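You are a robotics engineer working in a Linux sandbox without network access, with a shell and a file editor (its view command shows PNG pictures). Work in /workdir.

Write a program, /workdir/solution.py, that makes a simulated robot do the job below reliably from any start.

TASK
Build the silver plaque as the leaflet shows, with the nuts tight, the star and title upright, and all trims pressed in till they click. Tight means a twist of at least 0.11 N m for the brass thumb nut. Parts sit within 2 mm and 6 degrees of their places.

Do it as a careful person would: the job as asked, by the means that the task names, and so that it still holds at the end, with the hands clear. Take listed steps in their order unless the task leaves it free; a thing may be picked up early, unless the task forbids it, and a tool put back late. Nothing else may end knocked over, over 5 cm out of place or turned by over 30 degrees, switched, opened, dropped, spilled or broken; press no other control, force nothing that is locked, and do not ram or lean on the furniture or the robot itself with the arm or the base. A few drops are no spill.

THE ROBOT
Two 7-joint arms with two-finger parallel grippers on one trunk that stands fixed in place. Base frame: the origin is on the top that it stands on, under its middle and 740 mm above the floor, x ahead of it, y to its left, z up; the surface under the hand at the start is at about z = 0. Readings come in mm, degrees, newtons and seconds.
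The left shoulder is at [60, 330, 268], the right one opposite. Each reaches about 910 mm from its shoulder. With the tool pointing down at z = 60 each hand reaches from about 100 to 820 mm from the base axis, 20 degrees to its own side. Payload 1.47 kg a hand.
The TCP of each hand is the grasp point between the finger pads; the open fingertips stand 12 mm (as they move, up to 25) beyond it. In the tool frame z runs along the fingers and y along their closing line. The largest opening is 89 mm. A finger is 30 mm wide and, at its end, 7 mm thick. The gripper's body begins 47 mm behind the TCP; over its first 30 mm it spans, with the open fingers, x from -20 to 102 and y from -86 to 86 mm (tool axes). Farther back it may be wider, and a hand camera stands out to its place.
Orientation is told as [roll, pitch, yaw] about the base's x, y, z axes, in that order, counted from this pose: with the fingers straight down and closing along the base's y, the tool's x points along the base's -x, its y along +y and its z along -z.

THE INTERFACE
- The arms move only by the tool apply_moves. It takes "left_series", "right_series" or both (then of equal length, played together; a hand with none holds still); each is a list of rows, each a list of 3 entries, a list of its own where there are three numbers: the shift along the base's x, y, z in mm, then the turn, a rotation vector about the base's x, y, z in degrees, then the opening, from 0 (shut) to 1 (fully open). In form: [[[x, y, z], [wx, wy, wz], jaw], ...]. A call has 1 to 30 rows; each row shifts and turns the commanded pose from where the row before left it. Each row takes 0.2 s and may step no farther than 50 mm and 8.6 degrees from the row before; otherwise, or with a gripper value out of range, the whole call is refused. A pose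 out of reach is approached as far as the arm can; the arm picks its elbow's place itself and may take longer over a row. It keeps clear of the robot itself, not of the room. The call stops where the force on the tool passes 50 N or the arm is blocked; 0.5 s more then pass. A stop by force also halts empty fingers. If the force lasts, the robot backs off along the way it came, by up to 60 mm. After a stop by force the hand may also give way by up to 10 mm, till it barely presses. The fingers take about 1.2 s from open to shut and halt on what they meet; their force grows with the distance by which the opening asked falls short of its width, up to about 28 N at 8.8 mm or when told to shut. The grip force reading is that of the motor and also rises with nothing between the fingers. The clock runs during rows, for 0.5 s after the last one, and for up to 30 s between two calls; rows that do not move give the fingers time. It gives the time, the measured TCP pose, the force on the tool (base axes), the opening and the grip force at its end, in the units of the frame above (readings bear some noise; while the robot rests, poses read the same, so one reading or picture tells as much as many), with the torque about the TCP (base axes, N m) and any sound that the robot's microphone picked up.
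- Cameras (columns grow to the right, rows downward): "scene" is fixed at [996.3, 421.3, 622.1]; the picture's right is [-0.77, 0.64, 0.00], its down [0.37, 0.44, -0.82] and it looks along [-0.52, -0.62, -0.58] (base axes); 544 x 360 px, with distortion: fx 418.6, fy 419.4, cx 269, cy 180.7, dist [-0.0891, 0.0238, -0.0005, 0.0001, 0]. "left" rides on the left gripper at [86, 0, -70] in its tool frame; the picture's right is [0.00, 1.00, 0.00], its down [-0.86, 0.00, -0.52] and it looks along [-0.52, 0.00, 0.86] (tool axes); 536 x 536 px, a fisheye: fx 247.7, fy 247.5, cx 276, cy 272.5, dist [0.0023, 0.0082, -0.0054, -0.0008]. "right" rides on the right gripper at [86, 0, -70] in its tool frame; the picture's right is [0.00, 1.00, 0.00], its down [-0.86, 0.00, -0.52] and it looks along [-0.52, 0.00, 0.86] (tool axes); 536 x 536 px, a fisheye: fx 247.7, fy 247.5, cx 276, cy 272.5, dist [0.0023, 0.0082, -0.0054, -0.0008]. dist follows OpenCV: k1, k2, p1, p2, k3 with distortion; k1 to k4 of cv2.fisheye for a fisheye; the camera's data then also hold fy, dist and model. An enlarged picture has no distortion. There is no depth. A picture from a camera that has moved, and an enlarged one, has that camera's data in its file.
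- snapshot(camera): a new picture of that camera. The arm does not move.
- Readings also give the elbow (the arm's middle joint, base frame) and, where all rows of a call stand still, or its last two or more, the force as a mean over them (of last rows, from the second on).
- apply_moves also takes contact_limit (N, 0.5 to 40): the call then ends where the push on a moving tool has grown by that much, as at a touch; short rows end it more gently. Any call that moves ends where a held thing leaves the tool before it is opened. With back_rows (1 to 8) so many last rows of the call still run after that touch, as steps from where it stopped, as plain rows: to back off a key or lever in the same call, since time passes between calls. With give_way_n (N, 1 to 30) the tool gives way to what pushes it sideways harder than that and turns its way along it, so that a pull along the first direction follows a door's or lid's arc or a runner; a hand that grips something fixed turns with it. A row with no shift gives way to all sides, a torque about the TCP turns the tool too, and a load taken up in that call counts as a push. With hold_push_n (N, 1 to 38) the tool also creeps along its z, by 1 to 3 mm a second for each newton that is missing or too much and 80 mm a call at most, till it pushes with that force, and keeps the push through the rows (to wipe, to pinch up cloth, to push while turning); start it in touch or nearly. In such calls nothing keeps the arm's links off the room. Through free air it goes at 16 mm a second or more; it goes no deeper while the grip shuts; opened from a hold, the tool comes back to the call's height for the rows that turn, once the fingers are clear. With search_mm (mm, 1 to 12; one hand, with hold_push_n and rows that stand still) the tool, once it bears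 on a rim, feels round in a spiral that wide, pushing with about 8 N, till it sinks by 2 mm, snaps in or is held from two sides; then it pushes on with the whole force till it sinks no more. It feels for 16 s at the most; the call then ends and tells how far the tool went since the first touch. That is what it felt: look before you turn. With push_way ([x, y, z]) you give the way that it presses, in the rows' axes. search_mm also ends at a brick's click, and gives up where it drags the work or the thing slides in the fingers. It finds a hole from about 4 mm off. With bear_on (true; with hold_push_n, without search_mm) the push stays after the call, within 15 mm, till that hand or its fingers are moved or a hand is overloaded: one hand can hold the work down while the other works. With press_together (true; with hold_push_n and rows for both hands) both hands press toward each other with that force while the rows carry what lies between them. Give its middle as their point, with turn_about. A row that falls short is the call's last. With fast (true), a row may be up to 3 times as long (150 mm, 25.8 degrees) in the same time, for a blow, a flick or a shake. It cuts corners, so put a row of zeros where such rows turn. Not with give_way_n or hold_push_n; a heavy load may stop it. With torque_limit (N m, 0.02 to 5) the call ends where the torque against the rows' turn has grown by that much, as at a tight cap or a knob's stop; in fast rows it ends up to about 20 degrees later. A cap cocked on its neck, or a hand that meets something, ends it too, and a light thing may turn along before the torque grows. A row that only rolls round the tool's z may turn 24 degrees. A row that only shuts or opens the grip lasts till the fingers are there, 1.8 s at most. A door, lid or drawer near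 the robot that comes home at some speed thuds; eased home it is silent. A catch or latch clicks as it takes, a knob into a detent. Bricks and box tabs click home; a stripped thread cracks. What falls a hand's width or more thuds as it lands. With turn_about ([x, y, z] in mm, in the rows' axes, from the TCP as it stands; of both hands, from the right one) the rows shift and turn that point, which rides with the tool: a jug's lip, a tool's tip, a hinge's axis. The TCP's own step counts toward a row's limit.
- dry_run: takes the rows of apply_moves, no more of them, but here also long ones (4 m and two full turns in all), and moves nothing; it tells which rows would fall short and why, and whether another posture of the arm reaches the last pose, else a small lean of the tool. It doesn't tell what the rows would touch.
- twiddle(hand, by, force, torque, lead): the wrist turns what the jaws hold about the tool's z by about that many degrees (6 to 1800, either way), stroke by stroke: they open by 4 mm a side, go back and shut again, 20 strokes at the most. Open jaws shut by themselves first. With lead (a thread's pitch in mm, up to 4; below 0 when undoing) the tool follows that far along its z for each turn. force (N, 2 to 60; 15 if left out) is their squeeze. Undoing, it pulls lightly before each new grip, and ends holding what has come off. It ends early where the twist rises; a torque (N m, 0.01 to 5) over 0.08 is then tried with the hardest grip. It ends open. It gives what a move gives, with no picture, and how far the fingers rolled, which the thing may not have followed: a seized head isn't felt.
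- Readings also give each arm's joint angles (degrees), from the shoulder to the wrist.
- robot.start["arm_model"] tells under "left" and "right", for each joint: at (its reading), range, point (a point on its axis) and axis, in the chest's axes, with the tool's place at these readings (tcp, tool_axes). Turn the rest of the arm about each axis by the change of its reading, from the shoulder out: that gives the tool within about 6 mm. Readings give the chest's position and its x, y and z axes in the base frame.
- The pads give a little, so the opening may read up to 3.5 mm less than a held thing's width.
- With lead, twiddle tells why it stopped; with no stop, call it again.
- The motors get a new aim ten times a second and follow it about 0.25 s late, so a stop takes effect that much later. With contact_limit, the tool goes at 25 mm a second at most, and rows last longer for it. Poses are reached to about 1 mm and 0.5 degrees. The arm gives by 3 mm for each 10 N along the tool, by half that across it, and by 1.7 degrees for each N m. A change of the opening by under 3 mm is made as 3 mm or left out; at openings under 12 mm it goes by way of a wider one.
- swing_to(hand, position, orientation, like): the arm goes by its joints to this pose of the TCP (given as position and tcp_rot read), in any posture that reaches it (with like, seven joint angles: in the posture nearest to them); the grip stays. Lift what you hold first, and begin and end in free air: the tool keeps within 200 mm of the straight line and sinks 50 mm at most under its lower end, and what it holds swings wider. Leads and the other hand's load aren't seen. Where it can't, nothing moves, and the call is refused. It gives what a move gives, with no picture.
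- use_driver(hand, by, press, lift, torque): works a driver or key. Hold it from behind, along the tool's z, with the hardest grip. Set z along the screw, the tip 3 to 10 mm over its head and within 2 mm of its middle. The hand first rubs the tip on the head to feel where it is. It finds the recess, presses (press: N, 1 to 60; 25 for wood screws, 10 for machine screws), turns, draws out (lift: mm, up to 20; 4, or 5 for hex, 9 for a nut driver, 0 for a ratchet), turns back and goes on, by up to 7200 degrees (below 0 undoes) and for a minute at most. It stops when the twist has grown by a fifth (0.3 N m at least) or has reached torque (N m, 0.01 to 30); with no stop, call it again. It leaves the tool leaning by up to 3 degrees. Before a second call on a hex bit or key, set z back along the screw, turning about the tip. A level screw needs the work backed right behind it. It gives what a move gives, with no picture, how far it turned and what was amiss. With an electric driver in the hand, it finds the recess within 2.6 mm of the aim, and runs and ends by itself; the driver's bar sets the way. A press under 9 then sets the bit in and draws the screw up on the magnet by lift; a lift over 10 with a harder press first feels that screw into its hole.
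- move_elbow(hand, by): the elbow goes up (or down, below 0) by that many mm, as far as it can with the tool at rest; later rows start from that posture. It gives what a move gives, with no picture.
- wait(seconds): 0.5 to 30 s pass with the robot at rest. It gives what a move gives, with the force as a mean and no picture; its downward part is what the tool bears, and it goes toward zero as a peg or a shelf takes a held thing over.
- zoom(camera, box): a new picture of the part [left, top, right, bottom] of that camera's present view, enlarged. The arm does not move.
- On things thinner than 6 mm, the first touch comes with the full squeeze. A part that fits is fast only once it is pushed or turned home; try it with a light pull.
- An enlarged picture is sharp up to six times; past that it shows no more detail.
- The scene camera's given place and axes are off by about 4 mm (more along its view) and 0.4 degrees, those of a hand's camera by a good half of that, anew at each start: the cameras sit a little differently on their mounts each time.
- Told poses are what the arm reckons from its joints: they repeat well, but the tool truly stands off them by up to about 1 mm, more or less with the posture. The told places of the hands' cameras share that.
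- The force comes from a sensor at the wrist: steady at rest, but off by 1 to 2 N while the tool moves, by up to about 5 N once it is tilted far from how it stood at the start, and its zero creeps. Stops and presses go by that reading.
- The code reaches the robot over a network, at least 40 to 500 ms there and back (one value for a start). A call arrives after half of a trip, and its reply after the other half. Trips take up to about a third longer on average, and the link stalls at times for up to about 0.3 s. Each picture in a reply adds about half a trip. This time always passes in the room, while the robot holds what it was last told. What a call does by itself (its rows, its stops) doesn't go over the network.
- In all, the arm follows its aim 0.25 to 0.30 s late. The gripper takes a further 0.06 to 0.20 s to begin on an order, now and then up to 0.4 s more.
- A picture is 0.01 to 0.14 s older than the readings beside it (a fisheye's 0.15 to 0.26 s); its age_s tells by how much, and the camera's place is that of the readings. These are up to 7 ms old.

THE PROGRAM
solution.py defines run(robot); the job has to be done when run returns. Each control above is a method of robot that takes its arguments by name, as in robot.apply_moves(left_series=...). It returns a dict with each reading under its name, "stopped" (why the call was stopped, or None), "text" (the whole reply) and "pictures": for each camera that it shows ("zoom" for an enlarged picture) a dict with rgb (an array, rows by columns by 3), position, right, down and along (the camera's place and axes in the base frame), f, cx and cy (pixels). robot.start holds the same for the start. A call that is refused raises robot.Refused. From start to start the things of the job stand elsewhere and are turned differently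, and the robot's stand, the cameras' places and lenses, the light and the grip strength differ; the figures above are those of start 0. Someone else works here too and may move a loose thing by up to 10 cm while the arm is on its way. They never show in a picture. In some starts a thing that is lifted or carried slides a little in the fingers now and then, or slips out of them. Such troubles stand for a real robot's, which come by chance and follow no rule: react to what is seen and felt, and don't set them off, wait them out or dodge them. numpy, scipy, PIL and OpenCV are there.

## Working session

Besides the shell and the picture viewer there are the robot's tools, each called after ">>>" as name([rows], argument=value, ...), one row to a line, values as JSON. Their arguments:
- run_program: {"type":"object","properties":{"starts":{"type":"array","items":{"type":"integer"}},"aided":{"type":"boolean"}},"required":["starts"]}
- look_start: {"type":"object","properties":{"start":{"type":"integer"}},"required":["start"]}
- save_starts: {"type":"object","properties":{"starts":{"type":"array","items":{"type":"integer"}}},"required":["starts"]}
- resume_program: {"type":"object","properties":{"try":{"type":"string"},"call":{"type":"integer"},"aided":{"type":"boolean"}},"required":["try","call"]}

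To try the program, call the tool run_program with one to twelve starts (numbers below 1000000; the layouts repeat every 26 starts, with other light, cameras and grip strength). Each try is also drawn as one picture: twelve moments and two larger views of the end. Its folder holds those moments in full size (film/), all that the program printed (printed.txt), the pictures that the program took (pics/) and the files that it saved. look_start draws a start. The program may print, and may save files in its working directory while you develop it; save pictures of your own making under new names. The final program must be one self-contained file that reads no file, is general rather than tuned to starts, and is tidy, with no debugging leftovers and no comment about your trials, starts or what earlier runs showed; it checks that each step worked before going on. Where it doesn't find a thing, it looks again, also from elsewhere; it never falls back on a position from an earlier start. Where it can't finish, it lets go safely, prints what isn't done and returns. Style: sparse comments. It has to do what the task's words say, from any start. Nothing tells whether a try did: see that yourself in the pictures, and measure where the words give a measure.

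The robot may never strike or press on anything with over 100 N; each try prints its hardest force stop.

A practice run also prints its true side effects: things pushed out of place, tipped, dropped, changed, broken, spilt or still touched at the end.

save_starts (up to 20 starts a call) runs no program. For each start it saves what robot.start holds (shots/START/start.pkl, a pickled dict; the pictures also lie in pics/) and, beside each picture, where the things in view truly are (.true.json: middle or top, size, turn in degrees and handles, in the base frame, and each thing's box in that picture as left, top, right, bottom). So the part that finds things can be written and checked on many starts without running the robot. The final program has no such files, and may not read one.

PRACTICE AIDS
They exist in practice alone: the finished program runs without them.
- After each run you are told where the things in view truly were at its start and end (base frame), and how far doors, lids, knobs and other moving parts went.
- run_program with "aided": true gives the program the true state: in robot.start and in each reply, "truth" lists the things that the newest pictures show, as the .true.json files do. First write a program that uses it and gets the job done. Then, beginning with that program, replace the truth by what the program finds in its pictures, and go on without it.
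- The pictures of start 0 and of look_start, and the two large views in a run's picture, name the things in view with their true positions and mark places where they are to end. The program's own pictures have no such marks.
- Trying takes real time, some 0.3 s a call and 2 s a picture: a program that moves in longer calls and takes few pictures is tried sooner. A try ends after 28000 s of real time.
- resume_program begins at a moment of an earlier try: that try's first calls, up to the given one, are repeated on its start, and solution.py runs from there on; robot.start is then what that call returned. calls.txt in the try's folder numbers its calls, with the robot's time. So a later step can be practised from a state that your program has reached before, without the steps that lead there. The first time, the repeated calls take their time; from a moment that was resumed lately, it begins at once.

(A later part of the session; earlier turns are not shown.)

```bash
cd /workdir && cat src/h_job.py
```

```text
class Job:
    def __init__(self, robot):
        self.rig = Rig(robot)
        self.left, self.right = self.rig.left, self.rig.right
        self.bench = Bench(self.rig)
        self.stale, self.clicks, self.foiled = True, 0, []

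    def steps(self):
        """(what is to be done, method, arguments), in the leaflet's order."""
        steps = [("finding the parts", self.find_parts), ("setting the small parts upright", self.tidy_all),
                 ("readying the right hand", self.change_hands)]
        steps += [(sheet.name, self.lay, sheet) for sheet in SHEETS]
        steps += [("parking the right hand", self.park, self.right)]
        steps += [("collar", self.put_collar, flat(*corner, FRONT)) for corner in CORNERS]
        steps += [("nut", self.put_nut, flat(*corner, NUT_BASE)) for corner in CORNERS]
        return steps + [(kind.name, self.put_trim, kind, seat) for kind, seat in TRIMS]

    def persist(self, name, step, *arguments):
        for _ in range(7):
            try:
                step(*arguments)
                return True
            except Trouble as trouble:
                print(f"{name}: {trouble}")
                self.let_go()
        return False

    def let_go(self):
        """Sets down what the hands hold and lifts them off the work."""
        self.stale = True
        for arm in (self.left, self.right):
            try:
                if arm.load and abs(arm.gap - arm.load.width) < 4:
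                    arm.rise()
                    self.put_back(arm)
            except Trouble as trouble:
                print(f"setting down: {trouble}")
            try:
                if arm.aim[2, 3] < SAFE_HEIGHT - 3 or arm.load:
                    self.release(arm, 5)
                    arm.travel(upright(arm.aim, max(SAFE_HEIGHT, arm.aim[2, 3])))
            except Trouble as trouble:
                print(f"backing off: {trouble}")

    def put_back(self, arm):
        arm.travel(shifted(arm.load.goal, UP * 25))
        arm.feel(27, 2.0, 1.5)
        self.release(arm, 6)

    def park(self, arm):
        y = -600 if arm is self.right else 420
        arm.travel(pose((450, y, 270), tool_axes(90 * arm.sign)))

    def find_parts(self):
        bench, left = self.bench, self.left
        if not bench.sheets:
            bench.spot_sheets(bench.overview(self.right, 470, -300))
        self.park(self.right)
        if bench.tray is None:
            bench.find_tray()
        left.opening = 36
        if not left.mount.known:
            bench.calibrate(left)
        bench.see_plaque(left)
        self.refresh()

    def change_hands(self):
        self.park(self.left)
        self.right.opening = 50
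        self.bench.calibrate(self.right)

    def refresh(self):
        if self.stale:
            self.bench.survey()
            self.stale = False

    # Picking up and setting down

    def choose(self, options):
        """The best of the grips, with those counted down that are like one that has failed."""
        def promise(grip):
            return grip.score - 4 * sum(apart(grip.goal, goal) < 5 and abs(grip.goal[:3, 1] @ goal[:3, 1]) > 0.9
                                        for goal in self.foiled)

        return max(options, key=promise, default=None)

    def take(self, arm, grip, above):
        """Feels its way down round the part from that far above, grips it and lifts it."""
        self.foiled.append(grip.goal)
        way = grip.goal[:3, 2]
        hover = shifted(grip.goal, -way * above)
        if grip.kind in SHEETS:
            arm.travel(shifted(hover, -way * 25), grip.opening)
        arm.go(hover, step=15)
        arm.settle(hover, 0.6)
        if arm.feel(above, 3.5, 2.5, way):
            if arm.off(grip.goal)[0] @ way > 1.5:
                raise Trouble(f"the fingers met something over the {grip.kind.name}")
            arm.feel(-1.0)
        arm.grip(grip.width - 7)
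        if not -3.5 < arm.gap - grip.width < 2.5:
            raise Trouble(f"the fingers missed the {grip.kind.name}")
        grip.held[:3, 3] += arm.off(grip.goal)[0] @ grip.goal[:3, :3] * (1, 0, 1)
        arm.load = grip
        arm.rise()
        self.foiled.pop()

    @staticmethod
    def release(arm, spare):
        arm.load = None
        arm.grip(min(arm.gap + spare, 89))
        arm.rise()

    def confirm(self, part, grip):
        """Looks at the part from above the grip, and tells whether it still lies as it was thought to."""
        arm, kind = self.left, part.kind
        arm.travel(shifted(grip.goal, UP * 45), grip.opening)
        view = tinted(arm.look(around(carry(part.at, kind.points), 14)), kind.colour, part.at[:3, 3])
        at, quality = fit([view], kind.solid, part.at, (1.5, 1.5, 0, 0, 0, 2 * bool(kind.period)), (3, 2, 1, 1),
                          tinted_edge)
        return apart(at, part.at) < 2 and (quality + coverage([view], kind, at)) / 2 > min(0.5, part.quality - 0.15)

    def pick(self, part, plan):
        """Picks the part up by the best grip that plan gives for it, if there is one."""
        grip = self.choose(plan(part))
        if grip and not self.confirm(part, grip):
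            self.bench.look_again(part)
            grip = self.choose(plan(part))
            if grip:
                self.left.travel(shifted(grip.goal, UP * 45), grip.opening)
        if grip:
            part.misses += 1
            top = carry(part.at, part.kind.points)[:, 2].max()
            self.take(self.left, grip, top + 5 + tip_reach(grip.width) - grip.goal[2, 3])
            self.bench.loose.remove(part)
        return grip

    def check_held(self, arm, grip):
        """Takes in by a look how the part sits in the fingers."""
        kind = grip.kind
        if kind in SHEETS:
            view = arm.look(carry(arm.at @ grip.held, around(kind.face.points))).riding()
            tries = [fit([view], kind.face, grip.held, (2, 1, 0.7, 1, 1, 1), (3, 2, 1, 1)),
                     fit([view], kind.face, grip.held, (8, 2, 4, 3, 10, 3), (9, 6, 3, 2, 1, 1))]
        else:
            middle = carry(grip.held, kind.middle)
            view = tinted(arm.look(carry(arm.at, around(middle[None], 34))).riding(), kind.colour, middle)
            tries = [fit([view], kind.solid, grip.held, loose, reaches, tinted_edge) for loose, reaches in (
                ((1.5, 0.3, 0, 0, 0, 2 * (kind is STAR)), (3, 2, 1, 1)),
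                ((6, 0.3, 3, 0, 12, 3 * (kind is STAR)), (7, 4, 2, 1, 1)))]
        held, quality = max(tries[0], (tries[1][0], tries[1][1] - 0.12), key=lambda t: t[1])
        if quality > (0.6 if kind in SHEETS else 0.4):
            grip.held = held

    def next_yaw(self, kind, at):
        """The yaw that the hand needs for the next pick of a part that lies so, or None if it has a choice."""
        if kind is TITLE:
            return yaw_of(at) - yaw_of(self.bench.plaque) + 90
        return bearing(at[:3, 2]) + 180 if tilt_of(at) > 35 else None

    def set_down(self, grip):
        """Sets the held part on a free spot of the tray, as near to upright as the hand can lean."""
        arm, kind, bench = self.left, grip.kind, self.bench
        lean, obstacles, options = righting(grip)[0], bench.obstacles(), []
        spots = carry(bench.tray, box(np.arange(-65, 130, 15), np.arange(-85, 86, 17), [TRAY]))
        margin = min(norm(kind.points[:, :2]).max(), 20)
        spots = [(obstacles.room(spot + ring(margin, 4, 12)), spot) for spot in spots]
        for yaw in range(70, 126, 18) if lean > 35 else range(45, 270, 20):
            axes = tool_axes(yaw, lean)
            lies = pose(axes=axes) @ grip.held
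            under = (*carry(lies, kind.middle)[:2], carry(lies, kind.points)[:, 2].min())
            for space, spot in spots:
                goal, then = pose(spot - under, axes), self.next_yaw(kind, lies)
                if space > 10 and (then is None or abs(wrap(then - arm.middle(spot))) < 100):
                    room = obstacles.hand_room(goal, grip.width + 8)
                    if room > 2 and arm.strain(goal) < WRIST_RANGE:
                        options.append((min(room, 5) + space / 4 - apart(goal, arm.aim) / 100
                                        - abs(wrap(yaw - yaw_of_tool(arm.aim))) / 200, goal))
        if not options:
            raise Trouble(f"there is no free spot for the {kind.name}")
        goal = max(options, key=lambda option: option[0])[1]
        arm.travel(shifted(goal, UP * 22))
        arm.feel(16, 3.5, 3.0)
        if arm.at[2, 3] > goal[2, 3] + 2:
            arm.feel(10, 2.0, 0.8)
        part = Part(kind, arm.at @ grip.held, 0.0)
        self.release(arm, 8)
        bench.loose.append(part)
        return part

    def tidy_grips(self, part):
        for grip in grips(self.left, part.kind, part.at, self.bench.obstacles(part),
                          (-CORNER, -6, 0, 6, CORNER), (4.0, 2.5, 1.0, -0.3)):
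            # A part with a flat underside falls upright by itself from a slant.
            slant = max(0, righting(grip)[1] - 24 * (part.kind.foot is None))
            grip.score -= slant / 8 + abs((part.at[:3, :3].T @ grip.goal[:3, 1])[2]) * 10
            yield grip

    def tidy(self, part):
        """Lifts a part that lies badly and sets it down better; tells whether it could be gripped."""
        grip = self.pick(part, self.tidy_grips)
        if grip:
            self.bench.look_again(self.set_down(grip))
        return bool(grip)

    def tidy_all(self):
        self.refresh()
        for _ in range(16):
            tilted = [part for part in self.bench.loose if tilt_of(part.at) > 5 and part.misses < 2]
            if not any(self.tidy(part) for part in sorted(tilted, key=lambda p: apart(p.at, self.left.aim))):
                break

    def fetch(self, kind, seat):
        """Picks up a part of that kind so that it can be set on the seat."""
        bench, arm = self.bench, self.left

        def plan(part):
            if tilt_of(part.at) > 5:
                return []
            obstacles = bench.obstacles(part)
            return placeable(arm, grips(arm, kind, part.at, obstacles, OFFSETS[kind], (4.0, 2.5, 1.0)),
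                             bench.plaque @ seat, obstacles)

        self.refresh()
        for _ in range(5):
            parts = [part for part in bench.loose if part.kind is kind]
            parts.sort(key=lambda p: 3 * p.misses - 10 * min(p.quality, 0.6) - max((g.score for g in plan(p)), default=-9))
            if not parts:
                raise Trouble(f"no {kind.name} is to be seen")
            grip = self.pick(parts[0], plan)
            if grip:
                return grip
            if not any(self.tidy(part) for part in parts) and not self.make_room(parts[0]):
                break
        raise Trouble(f"the {kind.name} lies where it cannot be gripped")

    def make_room(self, part):
        near = [other for other in self.bench.loose if other is not part and apart(other.at, part.at) < 45]
        return any(self.tidy(other) for other in sorted(near, key=lambda other: apart(other.at, part.at)))

    # Fitting

    def insert(self, arm, grip, goal, rim, sink):
        """Lowers the held part to goal. It meets a post or a hole at the height rim, and has to sink on from there."""
        bottom = carry(goal, grip.held[:3, 3])[2]
        hover = shifted(goal, UP * (rim - bottom + 2.5))
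        arm.go(shifted(hover, UP * 8), hover, step=8)
        arm.settle(hover, 0.35, grip.held[:3, 3])

        def sunk():
            return rim - carry(arm.at, grip.held[:3, 3])[2]

        if arm.feel(8.5) and sunk() < sink:
            arm.press(9, lambda: sunk() > sink)
        if sunk() < sink:
            arm.search(3.5)
        if sunk() < sink:
            raise Trouble(f"the {grip.kind.name} does not go in")
        if sunk() > 4 and arm.at[2, 3] > goal[2, 3] + 1:
            arm.feel(arm.at[2, 3] - goal[2, 3] + 1, 3.0, 2.0)

    @staticmethod
    def touch(arm, point, yaw, above, opening=0.0):
        """How far over the point the fingertips meet something."""
        goal = pose(point + UP * tip_reach(opening), tool_axes(yaw))
        arm.travel(shifted(goal, UP * above), opening)
        arm.feel(above + 4, 2.0, 1.8)
        return arm.at[2, 3] - goal[2, 3]

    def square_yaw(self, arm, turned):
        """A yaw that is turned by so much against the plaque, or by half a turn more."""
        middle = arm.middle(self.bench.plaque[:3, 3])
        return middle + wrap(yaw_of(self.bench.plaque) + turned - middle, 180)

    def bring(self, arm, grip, seat, target, rim, sink, yaw):
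        """Lowers the held part onto its seat, with the hand as near to that yaw as room allows."""
        bench, kind = self.bench, grip.kind

        def best(yaw):
            options = placings(arm, grip, bench.plaque @ seat, bench.obstacles())
            if not options or -grip.held[2, 2] < np.cos(np.radians(4 if kind is NUT else 12)):
                raise Trouble(f"the {kind.name} has shifted in the fingers")
            return max(options, key=lambda o: o[0] - abs(wrap(yaw_of_tool(o[1]) - yaw)) / 100)[1]

        bench.see_plaque(arm)
        arm.travel(shifted(best(yaw), UP * (POST_TOP + (40 if kind in SHEETS else 20) - seat[2, 3])))
        # Part and seat are measured from one place, so that the camera's errors cancel.
        self.check_held(arm, grip)
        bench.sight(arm, target)
        self.insert(arm, grip, best(yaw_of_tool(arm.aim)), rim, sink)
        if not kind.period:
            grip.held[1, 3] = 0
        dragged = (arm.at @ grip.held - bench.plaque @ seat)[:3, 3]
        bench.plaque = shifted(bench.plaque, dragged * (1, 1, 0))

    def lay(self, sheet):
        """Lays the sheet on the stack and pats it, on its ends too if it lies high."""
        arm, bench = self.right, self.bench
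        if sheet in bench.laid:
            bench.see_plaque(arm)
        else:
            self.drop_in(sheet)
        for k, x in enumerate((0, 0) if sheet is MIRROR else (-22, 58, -56, -22)):
            point = carry(bench.plaque @ sheet.seat, (x, 0, sheet.height))
            high = self.touch(arm, point, self.square_yaw(arm, 90), POST_TOP + 8 - point[2], 20 * (sheet is MIRROR))
            if high > 2:
                arm.press(8)
            arm.rise()
            if k == 0 and high < 2:
                break
        if not -2.5 <= high <= 2:
            bench.laid.remove(sheet)
            bench.sheets[sheet] = shifted(bench.plaque @ sheet.seat, UP * max(high, 0))
            raise Trouble(f"the {sheet.name} is {high:.1f} mm off its height")

    def drop_in(self, sheet):
        """Takes the sheet by its edges and lets it down over its posts, unless it is there already."""
        arm, bench = self.right, self.bench
        at = bench.see_sheet(arm, sheet)
        if at[2, 3] != CARD_REST:
            bench.see_plaque(arm)
        off = inverse(bench.plaque @ sheet.seat) @ at
        if norm(off[:3, 3]) < 2.5 and abs(wrap(yaw_of(off), sheet.period)) < 4 and tilt_of(off) < 2:
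            del bench.sheets[sheet]
            return bench.laid.append(sheet)
        obstacles = bench.obstacles(sheet)
        grip = self.choose(placeable(arm, sheet_grips(arm, sheet, at, obstacles), bench.plaque @ sheet.seat, obstacles))
        if not grip:
            raise Trouble(f"the {sheet.name} lies where it cannot be gripped")
        self.take(arm, grip, 10)
        del bench.sheets[sheet]
        if tilt_of(at) > 3:
            arm.go(pose((*arm.aim[:2, 3], SAFE_HEIGHT + 2.5 * min(tilt_of(at), 35)), arm.aim[:3, :3]))
        self.bring(arm, grip, sheet.seat, corner_posts(CORNERS, LEDGE), PIN_TOP if sheet is MIRROR else POST_TOP, 3.5,
                   yaw_of_tool(arm.aim))
        bench.laid.append(sheet)
        self.release(arm, 6)

    def has(self, kind, seat):
        return any(other is kind and at is seat for other, at in self.bench.fitted)

    def forget(self, seat):
        self.bench.fitted = [(kind, at) for kind, at in self.bench.fitted if at is not seat]

    def put_collar(self, seat):
        arm, bench = self.left, self.bench
        if self.has(COLLAR, seat):
            bench.see_plaque(arm)
        else:
            self.bring(arm, self.fetch(COLLAR, seat), seat, corner_posts([seat[:2, 3]], LEDGE), POST_TOP, 3.5, 90)
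            bench.fitted.append((COLLAR, seat))
            self.release(arm, 6)
        high = self.touch(arm, carry(bench.plaque @ seat, UP * COLLAR.height), yaw_of_tool(arm.aim), 12, 9.5)
        if high > 2:
            arm.press(10)
        arm.rise()
        if high < -2.5:
            self.forget(seat)
        if abs(high) > 2.5:
            raise Trouble(f"the collar is {high:.1f} mm off its height")

    def sweep(self, seat):
        """The first and the last yaw of a stroke over that post."""
        arm, place = self.left, carry(self.bench.plaque @ seat, UP * 28)
        yaws = list(arm.middle(place) + np.arange(140, -141, -10))
        obstacles = self.bench.obstacles()
        free = list(itertools.takewhile(
            lambda yaw: obstacles.hand_room(pose(place + UP * 20, tool_axes(yaw)), 24) > 5, yaws[6:]))
        return yaws[0], free[-1] if free else yaws[6]

    def put_nut(self, seat):
        arm, bench = self.left, self.bench
        if self.has(NUT, seat):
            bench.see_plaque(arm)
        else:
            self.start_nut(seat)
        high = self.touch(arm, carry(bench.plaque @ seat, UP * NUT.height), self.sweep(seat)[0], 16)
        arm.rise(8)
        if high < -2.5:
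            self.forget(seat)
            raise Trouble("the nut is not on its post")
        self.screw_down(seat, max(high, 0))
        bench.see_plaque(arm)
        high = self.touch(arm, carry(bench.plaque @ seat, UP * NUT.height), 90, 10)
        arm.rise()
        if abs(high) > 2:
            raise Trouble(f"the nut is {high:.1f} mm off its height")

    def start_nut(self, seat):
        """Sets a nut on its post and gives it a first turn about its own axis."""
        arm = self.left
        (first, last), lead = self.sweep(seat), shifted(seat, UP * (NUT_LEAD - NUT_BASE))
        grip = self.fetch(NUT, lead)
        self.bring(arm, grip, lead, corner_posts([seat[:2, 3]], NUT_BASE), POST_TOP, 1.2, first - 10)
        self.bench.fitted.append((NUT, seat))
        arm.load = None
        centre = inverse(pose(grip.held[:3, 3]))
        base, now = carry(arm.aim, grip.held[:3, 3]) - UP * 1.2, first + wrap(yaw_of_tool(arm.aim) - first + 150) - 150
        goals = [pose(base, tool_axes(yaw)) @ centre for yaw in np.arange(now, max(last, now - 200), -8)]
        arm.play(arm.rows(goals), goals[-1], torque_limit=0.15)
        self.release(arm, 7)

    def screw_down(self, seat, high):
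        """Turns the nut down from that height over its seat, stroke by stroke, until it is tight."""
        arm, width = self.left, NUT.ways[0][1]
        first, last = self.sweep(seat)
        count = int(np.ceil((first - last) / 23))
        angle, lead = (first - last) / count, (first - last) / 360

        def start():
            return pose(carry(self.bench.plaque @ seat, UP * (max(high, 0) + 3.5 + tip_reach(width))), tool_axes(first))

        arm.travel(shifted(start(), UP * 16), width + 7)
        arm.settle(shifted(start(), UP * 16), 0.35)
        if arm.feel(16, 4, 2.5):
            raise Trouble("the fingers do not get round the nut")
        for _ in range(int(4000 / (first - last))):
            shut, sink = width - 3, np.clip(high, 0, lead)
            rows = [arm.row(opening=shut), arm.row(-1.6 * UP, opening=shut)]
            rows += [arm.row(by=-angle * UP, opening=shut)] * count
            rows += [arm.row(), arm.row((1.6 - sink) * UP)] + [arm.row(by=angle * UP)] * count
            high -= lead
            if arm.play(rows, start(), torque_limit=0.11) or high < -2:
                arm.grip(width + 7)
                arm.go(pose(start()[:3, 3], tool_axes(yaw_of_tool(arm.aim))), start())
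                tight = self.clinch(arm)
                arm.grip(width + 7)
                if tight:
                    return arm.rise()
                arm.go(pose(start()[:3, 3], tool_axes(yaw_of_tool(arm.aim))), start())
        raise Trouble("the nut does not get tight")

    @staticmethod
    def clinch(arm):
        """Turns slowly with the hardest grip, pushing so that the plaque stays; tells whether the twist held twice."""
        arm.grip(0)
        stops = 0
        for _ in range(7):
            rows = [arm.row(-2.5 * UP)] + [arm.row(by=-2 * UP)] * 8 + [arm.row(2.5 * UP)]
            stopped = arm.play(rows, torque_limit=0.17)
            stops = stops + 1 if stopped and "torque" in stopped else 0
            if stops == 2:
                return True
        return False

    def put_trim(self, kind, seat):
        arm, bench = self.left, self.bench
        if not self.has(kind, seat):
            grip, self.clicks = self.fetch(kind, seat), self.rig.clicks
            target, rim = (MIDDLE_POST, PIN_TOP) if kind is STAR else (FRONT_FACE, FRONT + kind.depth)
            self.bring(arm, grip, seat, target, rim, 2.0, 90)
            bench.fitted.append((kind, seat))
            self.release(arm, 4.5)
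        place = self.check_trim(kind, seat)
        yaw = self.square_yaw(arm, 90 if kind is TITLE else 0)
        high = self.touch(arm, carry(place, UP * kind.height), yaw, 12)
        if high < 3:
            arm.press(42, lambda: self.rig.clicks > self.clicks)
        arm.rise()
        if self.rig.clicks == self.clicks:
            high = self.touch(arm, carry(place, UP * kind.height), yaw, 8)
            arm.rise()
            if high > 1:
                raise Trouble(f"the {kind.name} has not gone home")
            print(f"{kind.name}: it is down, but no click was heard")

    def check_trim(self, kind, seat):
        """The trim's pose, after a look that shows it in its place and the right way up."""
        arm, bench = self.left, self.bench
        bench.see_plaque(arm)
        place = bench.plaque @ seat
        view = tinted(arm.look(around(carry(place, kind.points), 14)), kind.colour, place[:3, 3])
        at, quality = fit([view], kind.solid, place, (1.5, 1.5, 0, 0, 0, 5 * bool(kind.period)), (3, 2, 1, 1), tinted_edge)
        if kind is TITLE:
            reading, clearness = read_title([view], at)
            at = at @ flat(0, 0, 0, 180 * (clearness > 0.3 and reading[:3, 0] @ at[:3, 0] < 0))
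        if quality < 0.3 or abs(yaw_of(inverse(place) @ at)) > 5:
            self.forget(seat)
            raise Trouble(f"the {kind.name} is not in its place")
        return at


def run(robot):
    job = Job(robot)
    steps = job.steps()
    while steps and job.persist(*steps[0]):
        steps.pop(0)
    for arm in (job.right, job.left):
        job.persist(f"parking the {arm.side} hand", job.park, arm)
    print("Not done: " + ", ".join(step[0] for step in steps) if steps else "The plaque is built.")
```

```bash
cd /workdir && cat dev/trace.py dev/drop.py dev/full.py dev/lg.sh dev/fv.py; ls runs/022_start1 | head -50
```

```text
# ---- dev only ----
import pickle as _pickle, time as _time, sys as _sys, os as _os, traceback as _tb
np.set_printoptions(precision=2, suppress=True, linewidth=200)
_T0=_time.time(); _N=[0]; _C=[0]; _KEEP=True
def p6(a): return np.r_[a[:3,3], turn_of(a[:3,:3])] if a is not None else None
def pp(a): return None if a is None else f'{a[:3,3]} tilt {tilt_of(a):.0f} yaw {yaw_of(a):.1f}'
def log(*a): print(*a, file=open('log.txt','a'), flush=True)
def _who(skip=()):
    f=_sys._getframe(2); names=[]
    while f and len(names)<3:
        n=f.f_code.co_name
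        if n in ('persist','run'): break
        if not n.startswith(('<','_')) and n not in ('call','ask','picture','play','look','wrapped'): names.append(n)
        f=f.f_back
    return '<'.join(names)
_ask=Rig.ask
def _ask2(self,name,**a):
    r=_ask(self,name,**a); _C[0]+=1
    if name not in ('zoom','snapshot'):
        h='left' if 'left_series' in a or a.get('hand')=='left' else 'right'
        extra=[t[:46] if 'as much as was asked' in t or 'torque grew' in t else t[:260] for t in r['text'].split('\n') if t and not t.startswith(('left_','right_','chest','time_s','left joints','right joints'))]
        log(f'#{_C[0]} {r["time_s"]:.0f}s',h[0],_who(),len(a.get(h+'_series',())),r[h+'_position'],r[h+'_tcp_rot'],'F',r[h+'_ft_force'],'Tz',r[h+'_ft_torque'][2],'gap',r[h+'_finger_gap'],r[h+'_finger_force'],'j7',r[h+'_joint angles'][6],'E',[round(v) for v in r[h+'_elbow']],extra or '',r[h+'_joint angles'] if any('leant' in t for t in extra) else '')
    return r
Rig.ask=_ask2
_look=Arm.look
def _look2(self,points=None):
    view=_look(self,points); _N[0]+=1; n=f'{_N[0]:03d}_'+_who().split('<')[0]
    cv2.imwrite(n+'.png', view.rgb[..., 2::-1].astype(np.uint8))
    _pickle.dump(dict(lens=view.lens, told=view.told, fix=view.mount.fix, white=view.mount.white, hidden=cv2.imencode('.png',view.hidden)[1], tool=view.tool), open(n+'.view','wb'))
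    log('   pic',n); return view
Arm.look=_look2
_fit=fit
def fit(views,shape,guess,loose,reaches,judge=first_edge):
    at,q=_fit(views,shape,guess,loose,reaches,judge); w=_who()
    if not any(x in w for x in ('locate','tried','read_title','locate_sheet')): log('   fit',w,pp(at),'d',np.r_[at[:3,3]-guess[:3,3],turn_of(at[:3,:3]@guess[:3,:3].T)],'q %.2f'%q); _pickle.dump((_N[0],w,guess,at,q),open('fits.pkl','ab'))
    return at,q
_cal=calibrate
def calibrate(views,*a):
    at,q=_cal(views,*a); log('   calibrate',pp(at),'q %.2f'%q,p6(views[0].mount.fix)); return at,q
_loc=locate
def locate(views,kind,rough):
    at,q=_loc(views,kind,rough); log('   LOCATE',kind.name,pp(at),'q %.2f'%q,'from',rough); _pickle.dump((_N[0],kind.name,rough,at,q),open('locs.pkl','ab')); return at,q
_ls=locate_sheet
def locate_sheet(views,sheet,rough):
    at,q=_ls(views,sheet,rough); log('   LOCSHEET',sheet.name,pp(at),'q %.2f'%q,'from',pp(rough)); _pickle.dump((_N[0],sheet.name,rough,at,q),open('locs.pkl','ab')); return at,q
_take=Job.take
def _take2(self,arm,grip,above):
    log('   TAKE',grip.kind.name,grip.goal[:3,3],'yaw %.0f'%yaw_of_tool(grip.goal),'held',grip.held[:3,3],'open',grip.opening,'score %.1f'%grip.score); return _take(self,arm,grip,above)
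Job.take=_take2
_NAMES={k.name:k for k in KINDS+SHEETS}
def dump(job):
    b=job.bench
    return dict(calls=_C[0],fix=[(a.mount.fix,a.mount.white) for a in (job.left,job.right)],plaque=b.plaque,tray=b.tray,sureness=b.sureness,sheets={s.name:a for s,a in b.sheets.items()},laid=[s.name for s in b.laid],loose=[(p.kind.name,p.at,p.quality,p.misses) for p in b.loose],fitted=[(k.name,s) for k,s in b.fitted],stale=job.stale)
def restore(job,d):
    b=job.bench
    for a,(f,w) in zip((job.left,job.right),d['fix']): a.mount.fix,a.mount.white=f,w
    b.plaque,b.tray,b.sureness=d['plaque'],d['tray'],d['sureness']; job.left.mount.known=job.right.mount.known=True; job.stale=d['stale']; _C[0]=d['calls']
    b.sheets={_NAMES[n]:a for n,a in d['sheets'].items()}; b.laid=[_NAMES[n] for n in d['laid']]; b.fitted=[(_NAMES[n],s) for n,s in d['fitted']]
    b.loose=[Part(_NAMES[n],a,q) for n,a,q,m in d['loose']]
_persist=Job.persist; _S=[0]
def _persist2(self,name,step,*a):
    log(f'==== step {_S[0]} {name} after call {_C[0]} real {_time.time()-_T0:.0f}'); _pickle.dump(dump(self),open(f'state{_S[0]:02d}.pkl','wb')); _S[0]+=1
    def wrapped(*a):
        try: return step(*a)
        except Trouble as t: log('!!!! TROUBLE',t,[f.name for f in _tb.extract_tb(t.__traceback__)][1:]); raise
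    return _persist(self,name,wrapped,*a)
Job.persist=_persist2
class Resumed:
    def __init__(s,robot):
        s.r=robot; pics={c:robot.snapshot(camera=c)['pictures'][c] for c in ('left','right')}
        s.start=dict(robot.wait(seconds=0.5)); s.start['pictures']=pics
    def __getattr__(s,n): return getattr(s.r,n)
def run_steps(robot,first=0,last=99,state=None):
    job=Job(Resumed(robot) if state else robot)
    if state: restore(job,_pickle.load(open(state,'rb'))); _S[0]=first; _C[0]+=3
    steps=job.steps()[first:last]
    while steps and job.persist(*steps[0]): steps.pop(0)
    _pickle.dump(dump(job),open(f'state{_S[0]:02d}.pkl','wb')); log(f'==== end after call {_C[0]} real {_time.time()-_T0:.0f}')
    print('left:',[s[0] for s in steps],'calls',_C[0],'real',round(_time.time()-_T0)); return job
def run(robot):
    job=Job(robot); b=job.bench; R=job.right; L=job.left
    rng=np.random.default_rng(int(abs(robot.start['pictures']['scene']['position'][0])*10)); dropped=set()
    def ready():
        b.spot_sheets(b.overview(R,470,-300)); b.find_tray(); job.change_hands(); b.see_plaque(R)
    job.persist('ready',ready)
    see=b.see_plaque
    def see2(arm):
        g=arm.load
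        if g and g.kind not in dropped:
            dropped.add(g.kind); u=rng.uniform(0.4,2.0)
            A=upright(arm.aim,112); B_=overhead(arm,b.plaque[:3,3]); C_=shifted(b.plaque@g.kind.seat@inverse(g.held),UP*(POST_TOP+40-g.kind.seat[2,3]))
            a,c,t=(A,B_,u) if u<1 else (B_,C_,u-1)
            ys=[arm.middle(p[:3,3])+wrap(yaw_of_tool(p)-arm.middle(p[:3,3])) for p in (a,c)]
            arm.travel(pose(a[:3,3]+t*(c[:3,3]-a[:3,3]),tool_axes(ys[0]+t*(ys[1]-ys[0]))))
            arm.load=None; arm.grip(arm.gap+4); arm.play([arm.row()]*4,arm.aim); log('   DROP',g.kind.name,'u %.2f'%u,arm.at[:3,3])
            raise Trouble('dropped on purpose')
        see(arm)
    b.see_plaque=see2
    for s in SHEETS:
        if not job.persist(s.name,job.lay,s): print('FAILED',s.name); break
    R.look_from(overhead(R,b.plaque[:3,3],200)); log(f'==== end after call {_C[0]} real {_time.time()-_T0:.0f}')
_run=run; _park=Job.park
def _park2(self,arm):
    if arm is self.left and self.bench.laid:
        try:
            self.bench.see_plaque(arm); arm.look(carry(self.bench.plaque,around(oblong(134,90,46))))
        except Trouble: pass
    _park(self,arm)
Job.park=_park2
def run(robot):
    try: _run(robot)
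    except Exception: log(_tb.format_exc()); raise
    finally: log(f'==== end after call {_C[0]} real {_time.time()-_T0:.0f}')
#!/bin/bash
# lg.sh run from-regex [lines]: compact log
awk -v pat="$2" '$0~pat{f=1} f' /workdir/runs/$1/log.txt | grep -v '   pic' | grep -v 'go<travel<\(examine\|tile\|calibrate\|overview\|fit_plaque\|fit_sheet\)' | sed -e 's/, /,/g' -e 's/  */ /g' | cut -c1-${W:-190} | head -${3:-60}
"""overlay logged fits: fv.py run picno [picno...]"""
import sys; sys.path.insert(0,'/workdir/dev')
from dbg import *
def allpk(f):
    out=[]
    with open(f,'rb') as h:
        while True:
            try: out.append(pickle.load(h))
            except EOFError: return out
def pic(run,n): return glob.glob(f'/workdir/runs/{run}/{n:03d}_*.view')[0]
001_look_from.png
001_look_from.view
002_overviews.png
002_overviews.view
003_look_from.png
003_look_from.view
004_look_from.png
004_look_from.view
005_look_from.png
005_look_from.view
006_look_from.png
006_look_from.view
007_look_from.png
007_look_from.view
008_look_from.png
008_look_from.view
009_overviews.png
009_overviews.view
010_look_from.png
010_look_from.view
011_look_from.png
011_look_from.view
012_look_from.png
012_look_from.view
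013_look_from.png
013_look_from.view
014_overviews.png
014_overviews.view
015_look_from.png
015_look_from.view
016_look_from.png
016_look_from.view
017_look_from.png
017_look_from.view
018_look_from.png
018_look_from.view
019_look_from.png
019_look_from.view
020_check_held.png
020_check_held.view
021_sight.png
021_sight.view
022_overviews.png
022_overviews.view
023_look_from.png
023_look_from.view
024_look_from.png
024_look_from.view
025_look_from.png
025_look_from.view
```

```bash
cd /workdir && cat src/e_arm.py src/f_planning.py
```

```text
class Trouble(Exception):
    """A step did not work."""


SAFE_HEIGHT = 112.0
GIVE = np.array([0.12, 0.12, 0.3])  # mm by which the arm gives for each newton


def finger_boxes(gap):
    """The spans of the pads, their backing and the knuckles, in the tool's frame."""
    tip, half = tip_reach(gap), gap / 2
    return [spans for side in (-1, 1) for spans in (
        ((-15, 15), (side * half, side * (half + 6.5)), (tip - 40, tip)),
        ((-9, 9), (side * half, side * (half + 12.5)), (tip - 45, tip - 8)),
        ((-15, 15), (side * min(half, 12), side * (1.45 * half + 30)), (-60, tip - 42)))]


BODY = ((-25, 28), (-62, 62), (-130, -45))


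def yaw_of_tool(at):
    return yaw_of(at[:3, :3] @ FINGERS_DOWN)


def upright(at, height):
    return pose((*at[:2, 3], height), tool_axes(yaw_of_tool(at)))


class Arm:
    """One arm; aim is the pose that it has been told to hold."""

    def __init__(self, rig, side):
        self.rig, self.side = rig, side
        self.mount = Mount()
        first = View(rig.reading["pictures"][side], self.mount)
        self.lens, self.mount.white = first.lens, white_of(first.rgb)
        self.sign = 1 if side == "left" else -1
        self.shoulder = np.array([60.0, 330.0 * self.sign, 268.0])
        self.opening, self.aim, self.load = self.gap, self.at, None

    def read(self, name):
        return self.rig.reading[f"{self.side}_{name}"]

    @property
    def at(self):
        axes = Rotation.from_euler("xyz", self.read("tcp_rot"), degrees=True).as_matrix()
        return pose(self.read("position"), axes @ FINGERS_DOWN)

    @property
    def gap(self):
        return self.read("finger_gap")

    @property
    def force(self):
        return np.array(self.read("ft_force"), float)

    def middle(self, place):
        """The yaw at which the wrist is near the middle of its range, over that place."""
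        return 155 * self.sign + bearing(place[:2] - self.shoulder[:2])

    def beyond(self, goal):
        """How far goal lies outside the reach of a nearly straight arm."""
        wrist = carry(goal, (0, 0, -247)) - self.shoulder
        return norm(wrist[:2]) - 76 - np.sqrt(max(640 ** 2 - wrist[2] ** 2, 0))

    def strain(self, goal):
        return abs(wrap(yaw_of_tool(goal) - self.middle(goal[:3, 3]))) + 360 * (self.beyond(goal) > 0)

    def rows(self, goals, step=48.0, pause=0):
        """Rows from the aim through the goals, which keep the wrist in its range."""
        rows, last = [], self.aim
        near = self.middle(last[:3, 3]) + self.sign * self.read("joint angles")[6]
        for goal in goals:
            yaws = [around + wrap(yaw_of_tool(a) - around)
                    for a, around in ((last, near), (goal, self.middle(goal[:3, 3])))]
            leans = [turn(-UP * yaw) @ a[:3, :3] for yaw, a in zip(yaws, (last, goal))]
            lean, shift = turn_of(leans[1] @ leans[0].T), goal[:3, 3] - last[:3, 3]
            rolls = norm(shift) + norm(lean) + abs(last[2, 2] + 1) < 1e-6
            swing = np.hypot(yaws[1] - yaws[0], norm(lean)) / (23.0 if rolls else 8.2)
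            count = int(np.ceil(max(norm(shift) / step, swing, 1e-6)))
            axes = [turn(UP * np.interp(k, (0, 1), yaws)) @ turn(lean * k) @ leans[0]
                    for k in np.linspace(0, 1, count + 1)]
            rows += [self.row(shift / count, turn_of(b @ a.T)) for a, b in zip(axes, axes[1:])] + [self.row()] * pause
            last, near = goal, yaws[1]
        return rows

    def row(self, shift=(0, 0, 0), by=(0, 0, 0), opening=None):
        return [[round(float(v), 4) for v in shift], [round(float(v), 4) for v in by],
                float(np.clip((self.opening if opening is None else opening) / 89, 0, 1))]

    def play(self, rows, aim=None, **options):
        """Runs the rows, which end at aim if that is known, and tells why they stopped, if they did."""
        for first in range(0, len(rows), 30):
            stopped = self.rig.call("apply_moves", **{f"{self.side}_series": rows[first:first + 30]},
                                    **options)["stopped"]
            if stopped:
                break
        self.aim = self.at if stopped or aim is None else aim
        if self.load and self.gap < self.load.width - 4:
            raise Trouble(f"the {self.load.kind.name} has slipped out")
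        return stopped

    def off(self, goal, point=(0, 0, 0)):
        """The shift of a point of the tool, and the turn, that are still missing to goal."""
        at = self.at
        return carry(goal, point) - carry(at, point), turn_of(goal[:3, :3] @ at[:3, :3].T)

    def go(self, *goals, step=48.0):
        for _ in range(3):
            stopped = self.play(self.rows(goals, step, 1), goals[-1])
            shift, angle = self.off(goals[-1])
            if stopped or (norm(shift) < 2.5 and norm(angle) < 1.5):
                break
            self.aim, goals = self.at, goals[-1:]
        if stopped or norm(shift) > 4 or norm(angle) > 3:
            raise Trouble(f"the {self.side} hand did not get to {goals[-1][:3, 3].round()}")
        self.aim = nudged(goals[-1], -0.3 * np.r_[shift, angle])

    def travel(self, goal, opening=None):
        """Goes up, across with the fingers down, and down to goal."""
        start = self.aim
        heights = [max(a[2, 3], SAFE_HEIGHT) for a in (start, goal)]
        way = []
        if start[2, 3] < SAFE_HEIGHT - 3:
            way.append(shifted(start, UP * (heights[0] - start[2, 3])))
        if start[2, 2] > -0.95:
            way.append(upright(start, heights[0]))
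        if goal[2, 2] > -0.95:
            way.append(upright(goal, heights[1]))
        way.append(shifted(goal, UP * (heights[1] - goal[2, 3])))
        if goal[2, 3] < heights[1]:
            way.append(goal)
        if opening is not None:
            self.opening = opening
        self.go(*way)
        if opening is not None and abs(self.gap - opening) > 2.5:
            self.grip(opening)

    def settle(self, goal, within, point=(0, 0, 25)):
        """Takes out what the arm is still off goal; it ignores steps of a millimetre, so it comes anew."""
        for _ in range(3):
            shift, angle = self.off(goal, point)
            if norm(shift[:2]) < within and abs(shift[2]) < 0.4 + within and norm(angle) < 0.1 + within:
                break
            shift -= np.cross(np.radians(angle), goal[:3, :3] @ point)
            away = np.cross(UP, heading(bearing(goal[:3, 3] - self.shoulder))) + 3 * UP
            self.play([self.row(0.65 * shift + away, 0.65 * angle + UP), self.row(-away, -UP), self.row()])
        self.aim = goal

    def feel(self, down, limit=2.0, step=1.2, way=-UP):
        """Moves slowly down by so much, and tells whether something was met on the way."""
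        goal = shifted(self.aim, way * down)
        return bool(self.play(self.rows([goal], step), goal, contact_limit=limit))

    def rise(self, by=14.0):
        if self.feel(-by, 7.0, 3.5):
            raise Trouble(f"the {self.side} hand is caught")

    def grip(self, opening):
        self.opening = opening
        self.play([self.row()], self.aim)

    def ease(self, rest):
        """Gives way until the force on the tool is back at rest."""
        for _ in range(4):
            if norm(self.force - rest) < 2.5:
                break
            self.play([self.row(GIVE * (self.force - rest)), self.row()])
        self.aim = self.at

    def search(self, width):
        """Feels round under a light push until the held part sinks in."""
        rest = self.force
        self.play([self.row()] * 3, hold_push_n=8, search_mm=width)
        self.ease(rest)

    def press(self, force, done=lambda: False):
        """Pushes down harder and harder, giving way to the sides, until done() or up to that force."""
        rest = self.force
        for _ in range(8):
            load = self.force - rest
            if done() or (load[2] > force - 2 and norm(load[:2]) < force / 5):
                break
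            step = GIVE * (*load[:2], -min(10.0, force - load[2]))
            if self.play([self.row(step / 2)] * 2 + [self.row()]):
                break
        self.ease(rest)

    def look(self, points=None):
        """A picture of the hand's camera, enlarged round the points if any are given."""
        if points is None:
            picture = self.rig.picture("snapshot", camera=self.side)[self.side]
        else:
            frame = zoom_box(self.lens, carry(inverse(self.at @ CAMERA @ self.mount.fix), points))
            picture = self.rig.picture("zoom", camera=self.side, box=frame)["zoom"]
        view = View(picture, self.mount)
        view.tool = view.told @ inverse(CAMERA)
        view.hide([carry(view.tool, box(*spans)) for spans in [BODY] + finger_boxes(self.gap)])
        return view

    def look_from(self, goal, points=None, opening=None):
        """Looks from goal, or from as near to it as the arm reaches."""
        inward = heading(bearing(self.shoulder - goal[:3, 3]))
        self.travel(shifted(goal, inward * max(self.beyond(goal) + 12, 0)), opening)
        return self.look(points)


class Rig:
    def __init__(self, robot):
        self.robot, self.reading, self.clicks = robot, dict(robot.start), 0
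        self.left, self.right = Arm(self, "left"), Arm(self, "right")

    def ask(self, name, **arguments):
        try:
            reply = getattr(self.robot, name)(**arguments)
        except self.robot.Refused as refusal:
            raise Trouble(f"{name} was refused: {refusal}") from refusal
        self.clicks += sum(line.startswith("heard") and ("snap" in line or "click" in line)
                           for line in reply["text"].splitlines())
        return reply

    def call(self, name, **arguments):
        self.reading = self.ask(name, **arguments)
        return self.reading

    def picture(self, name, **arguments):
        return self.ask(name, **arguments)["pictures"]


STEEP = 5.0  # a gap above a thing counts this many times a gap beside it
CORNER = 11.0  # from the middle of a pad to its rounded corner
WRIST_RANGE = 150.0
PROPPED = 46.0  # the tilt at which a gem rests on its pin and its rim
OFFSETS = {COLLAR: (0, -7, 7), NUT: (0, -5, 5), STAR: (0, -4, 4), TITLE: (0, -6, 6), RED_GEM: (-7, 7), BLUE_GEM: (-10, 10)}


@functools.lru_cache(maxsize=None)
def hand_points(gap):
    """Points spread over the hand, in the tool's frame."""
    wide = [BODY, ((28, 108), (-28, 28), (-100, -49)), ((-56, -25), (-30, 30), (-120, -69)),
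            ((-48, 48), (-48, 48), (-230, -130))]
    points = np.concatenate([box(*(np.linspace(a, b, int(abs(b - a) / spacing) + 2) for a, b in spans))
                             for k, spans in enumerate(finger_boxes(gap) + wide)
                             for spacing in [4.5 if k in (0, 1, 3, 4) else 14]])
    corner = np.maximum(np.c_[abs(points[:, 0]) - CORNER, points[:, 2] - tip_reach(gap) + 4], 0)
    shrink = corner * (1 - 4 / np.maximum(norm(corner), 4))[:, None]
    return points - np.c_[np.sign(points[:, 0]) * shrink[:, 0], 0 * shrink[:, 0], shrink[:, 1]]


class Obstacles:
    """The table, the leaflet's side of it, and upright prisms round the given (pose, points)."""

    def __init__(self, things):
        ways = np.array([heading(angle) for angle in range(0, 360, 30)])
        self.sides = np.array([ways @ turn(UP * bearing(at[:3, 1])).T for at, _ in things])
        points = [carry(*thing) for thing in things]
        self.limits = np.array([(p @ sides.T).max(0) for p, sides in zip(points, self.sides)])
        self.tops = np.array([p[:, 2].max() for p in points])

    def outside(self, points):
        return ((points @ self.sides.reshape(-1, 3).T).reshape(-1, *self.limits.shape) - self.limits).max(-1)

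    def room(self, points):
        free = min((points[:, 0] + 0.27 * points[:, 2] - 295).min(), STEEP * points[:, 2].min())
        low = points[points[:, 2] < self.tops.max() + 5]
        return np.maximum(self.outside(low), STEEP * (low[:, 2:] - self.tops)).min(initial=free)

    def level_under(self, point):
        return self.tops[(self.outside(point[None])[0] < 0) & (self.tops < point[2] + 2)].max(initial=0.0)

    def hand_room(self, goal, *gaps):
        return min(self.room(carry(goal, hand_points(round(gap)))) for gap in gaps)


class Grip:
    """A way to hold a part: the tool's pose at the pick, and the part's pose in the tool's frame."""

    def __init__(self, kind, goal, held, width, opening, score=0.0):
        self.kind, self.goal, self.held = kind, goal, held
        self.width, self.opening, self.score = width, opening, score


def grips(arm, kind, at, obstacles, offsets, depths):
    """The grips from straight above that leave room, with the part so far along and so far up the pads."""
    for angle, width, middle in kind.ways:
        closing = at[:3, :3] @ heading(angle)
        axes, point = tool_axes(bearing(closing) - 90), middle * heading(angle) + UP * kind.hold
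        if abs(closing[2]) > 0.2 or arm.strain(pose(at[:3, 3], axes)) > WRIST_RANGE:
            continue
        squared = axes.T @ turn(np.degrees(np.cross(closing, axes[:, 1]))) @ at[:3, :3]
        for offset in offsets:
            options = []
            for depth, spare in itertools.product(depths, (9.0, 5.0)):
                within = np.array([offset, 0, tip_reach(width) - depth])
                goal = pose(carry(at, point) - axes @ within, axes)
                room = obstacles.hand_room(goal, width + spare, width)
                score = min(room, spare / 2 - 0.5) + 0.8 * depth - 0.08 * abs(offset) - (arm.strain(goal) / 130) ** 4
                if room > 0.7:
                    options.append(Grip(kind, goal, pose(within - squared @ point, squared), width, width + spare, score))
                if room > 4:
                    break
            if options:
                yield max(options, key=lambda grip: grip.score)


def sheet_grips(arm, sheet, at, obstacles):
    """The grips on the sheet's edges, square to its face, that leave room."""
    floor = carry(at, sheet.points)[:, 2].min()
    for (angle, width, middle, merit), side, (clear, spare) in itertools.product(
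            sheet.ways, (-90, 90), ((0.9, 8.0), (0.9, 5.0), (sheet.height / 2, 5.0))):
        held = inverse(pose((*middle, clear + tip_reach(width)), tool_axes(angle + side)))
        goal = at @ inverse(held)
        lowest = carry(goal, hand_points(round(width + spare)))[:, 2].min()
        room = min(obstacles.hand_room(goal, width + spare), STEEP * (lowest - floor))
        if room > 0.7 and arm.strain(goal) < WRIST_RANGE:
            score = merit + min(room, 2.5) + spare / 4 - clear - (arm.strain(goal) / 130) ** 4
            yield Grip(sheet, goal, held, width, width + spare, score)


def righting(grip):
    """The lean that brings the held part nearest to upright with the hand off the floor, and the tilt then left."""
    tilt = wrap(np.degrees(np.arctan2(grip.held[0, 2], -grip.held[2, 2])) - 30) + 30
    wanted = PROPPED if grip.kind in GEMS and tilt > 62 else 0.0
    part, hand = carry(grip.held, grip.kind.points), hand_points(round(grip.width))
    for lean in np.linspace(np.clip(tilt - wanted, -32, 65), 0, 9):
        up = tool_axes(0, lean)[2]
        if (hand @ up).min() > (part @ up).min() + 1:
            break
    return lean, abs(tilt - lean)


def placings(arm, grip, seat, obstacles):
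    """(ease, pose of the tool) for the turns at which the held part can be set on its seat."""
    step = 360 if grip.kind is TITLE else grip.kind.period or 6
    goals = [seat @ flat(0, 0, 0, angle) @ inverse(grip.held) for angle in range(0, 360, step)]
    drop = UP * 7 * (grip.kind in SHEETS)
    options = [(obstacles.hand_room(shifted(goal, drop), grip.width + 4.5, grip.width), goal)
               for goal in goals if arm.strain(goal) < WRIST_RANGE]
    return [(min(room, 3.5) - (arm.strain(goal) / 130) ** 4, goal) for room, goal in options if room > 0.7]


def placeable(arm, options, seat, obstacles):
    """The grips from which the part can be set on its seat, with the ease of that in their score."""
    eases = {}
    for grip in options:
        key = (grip.width, *grip.held[:3, 3].round(), *grip.held[:2, 0].round() * bool(grip.kind.period))
        if key not in eases:
            eases[key] = max((ease for ease, _ in placings(arm, grip, seat, obstacles)), default=None)
        if eases[key] is not None:
            grip.score += 1.5 * eases[key] - 0.3 * abs(grip.held[0, 3]) * (grip.kind is NUT)
            yield grip


def overhead(arm, place, height=135.0):
    """The pose at which the camera is straight over that place."""
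    axes = tool_axes(90 * arm.sign)
    return pose((*place[:2], height) - axes @ (CAMERA[0, 3], 0, 0), axes)


def around(points, margin=8.0):
    low, high = points.min(0) - (margin, margin, 0), points.max(0) + (margin, margin, 0)
    return box(*np.linspace(low, high, 3).T)
```

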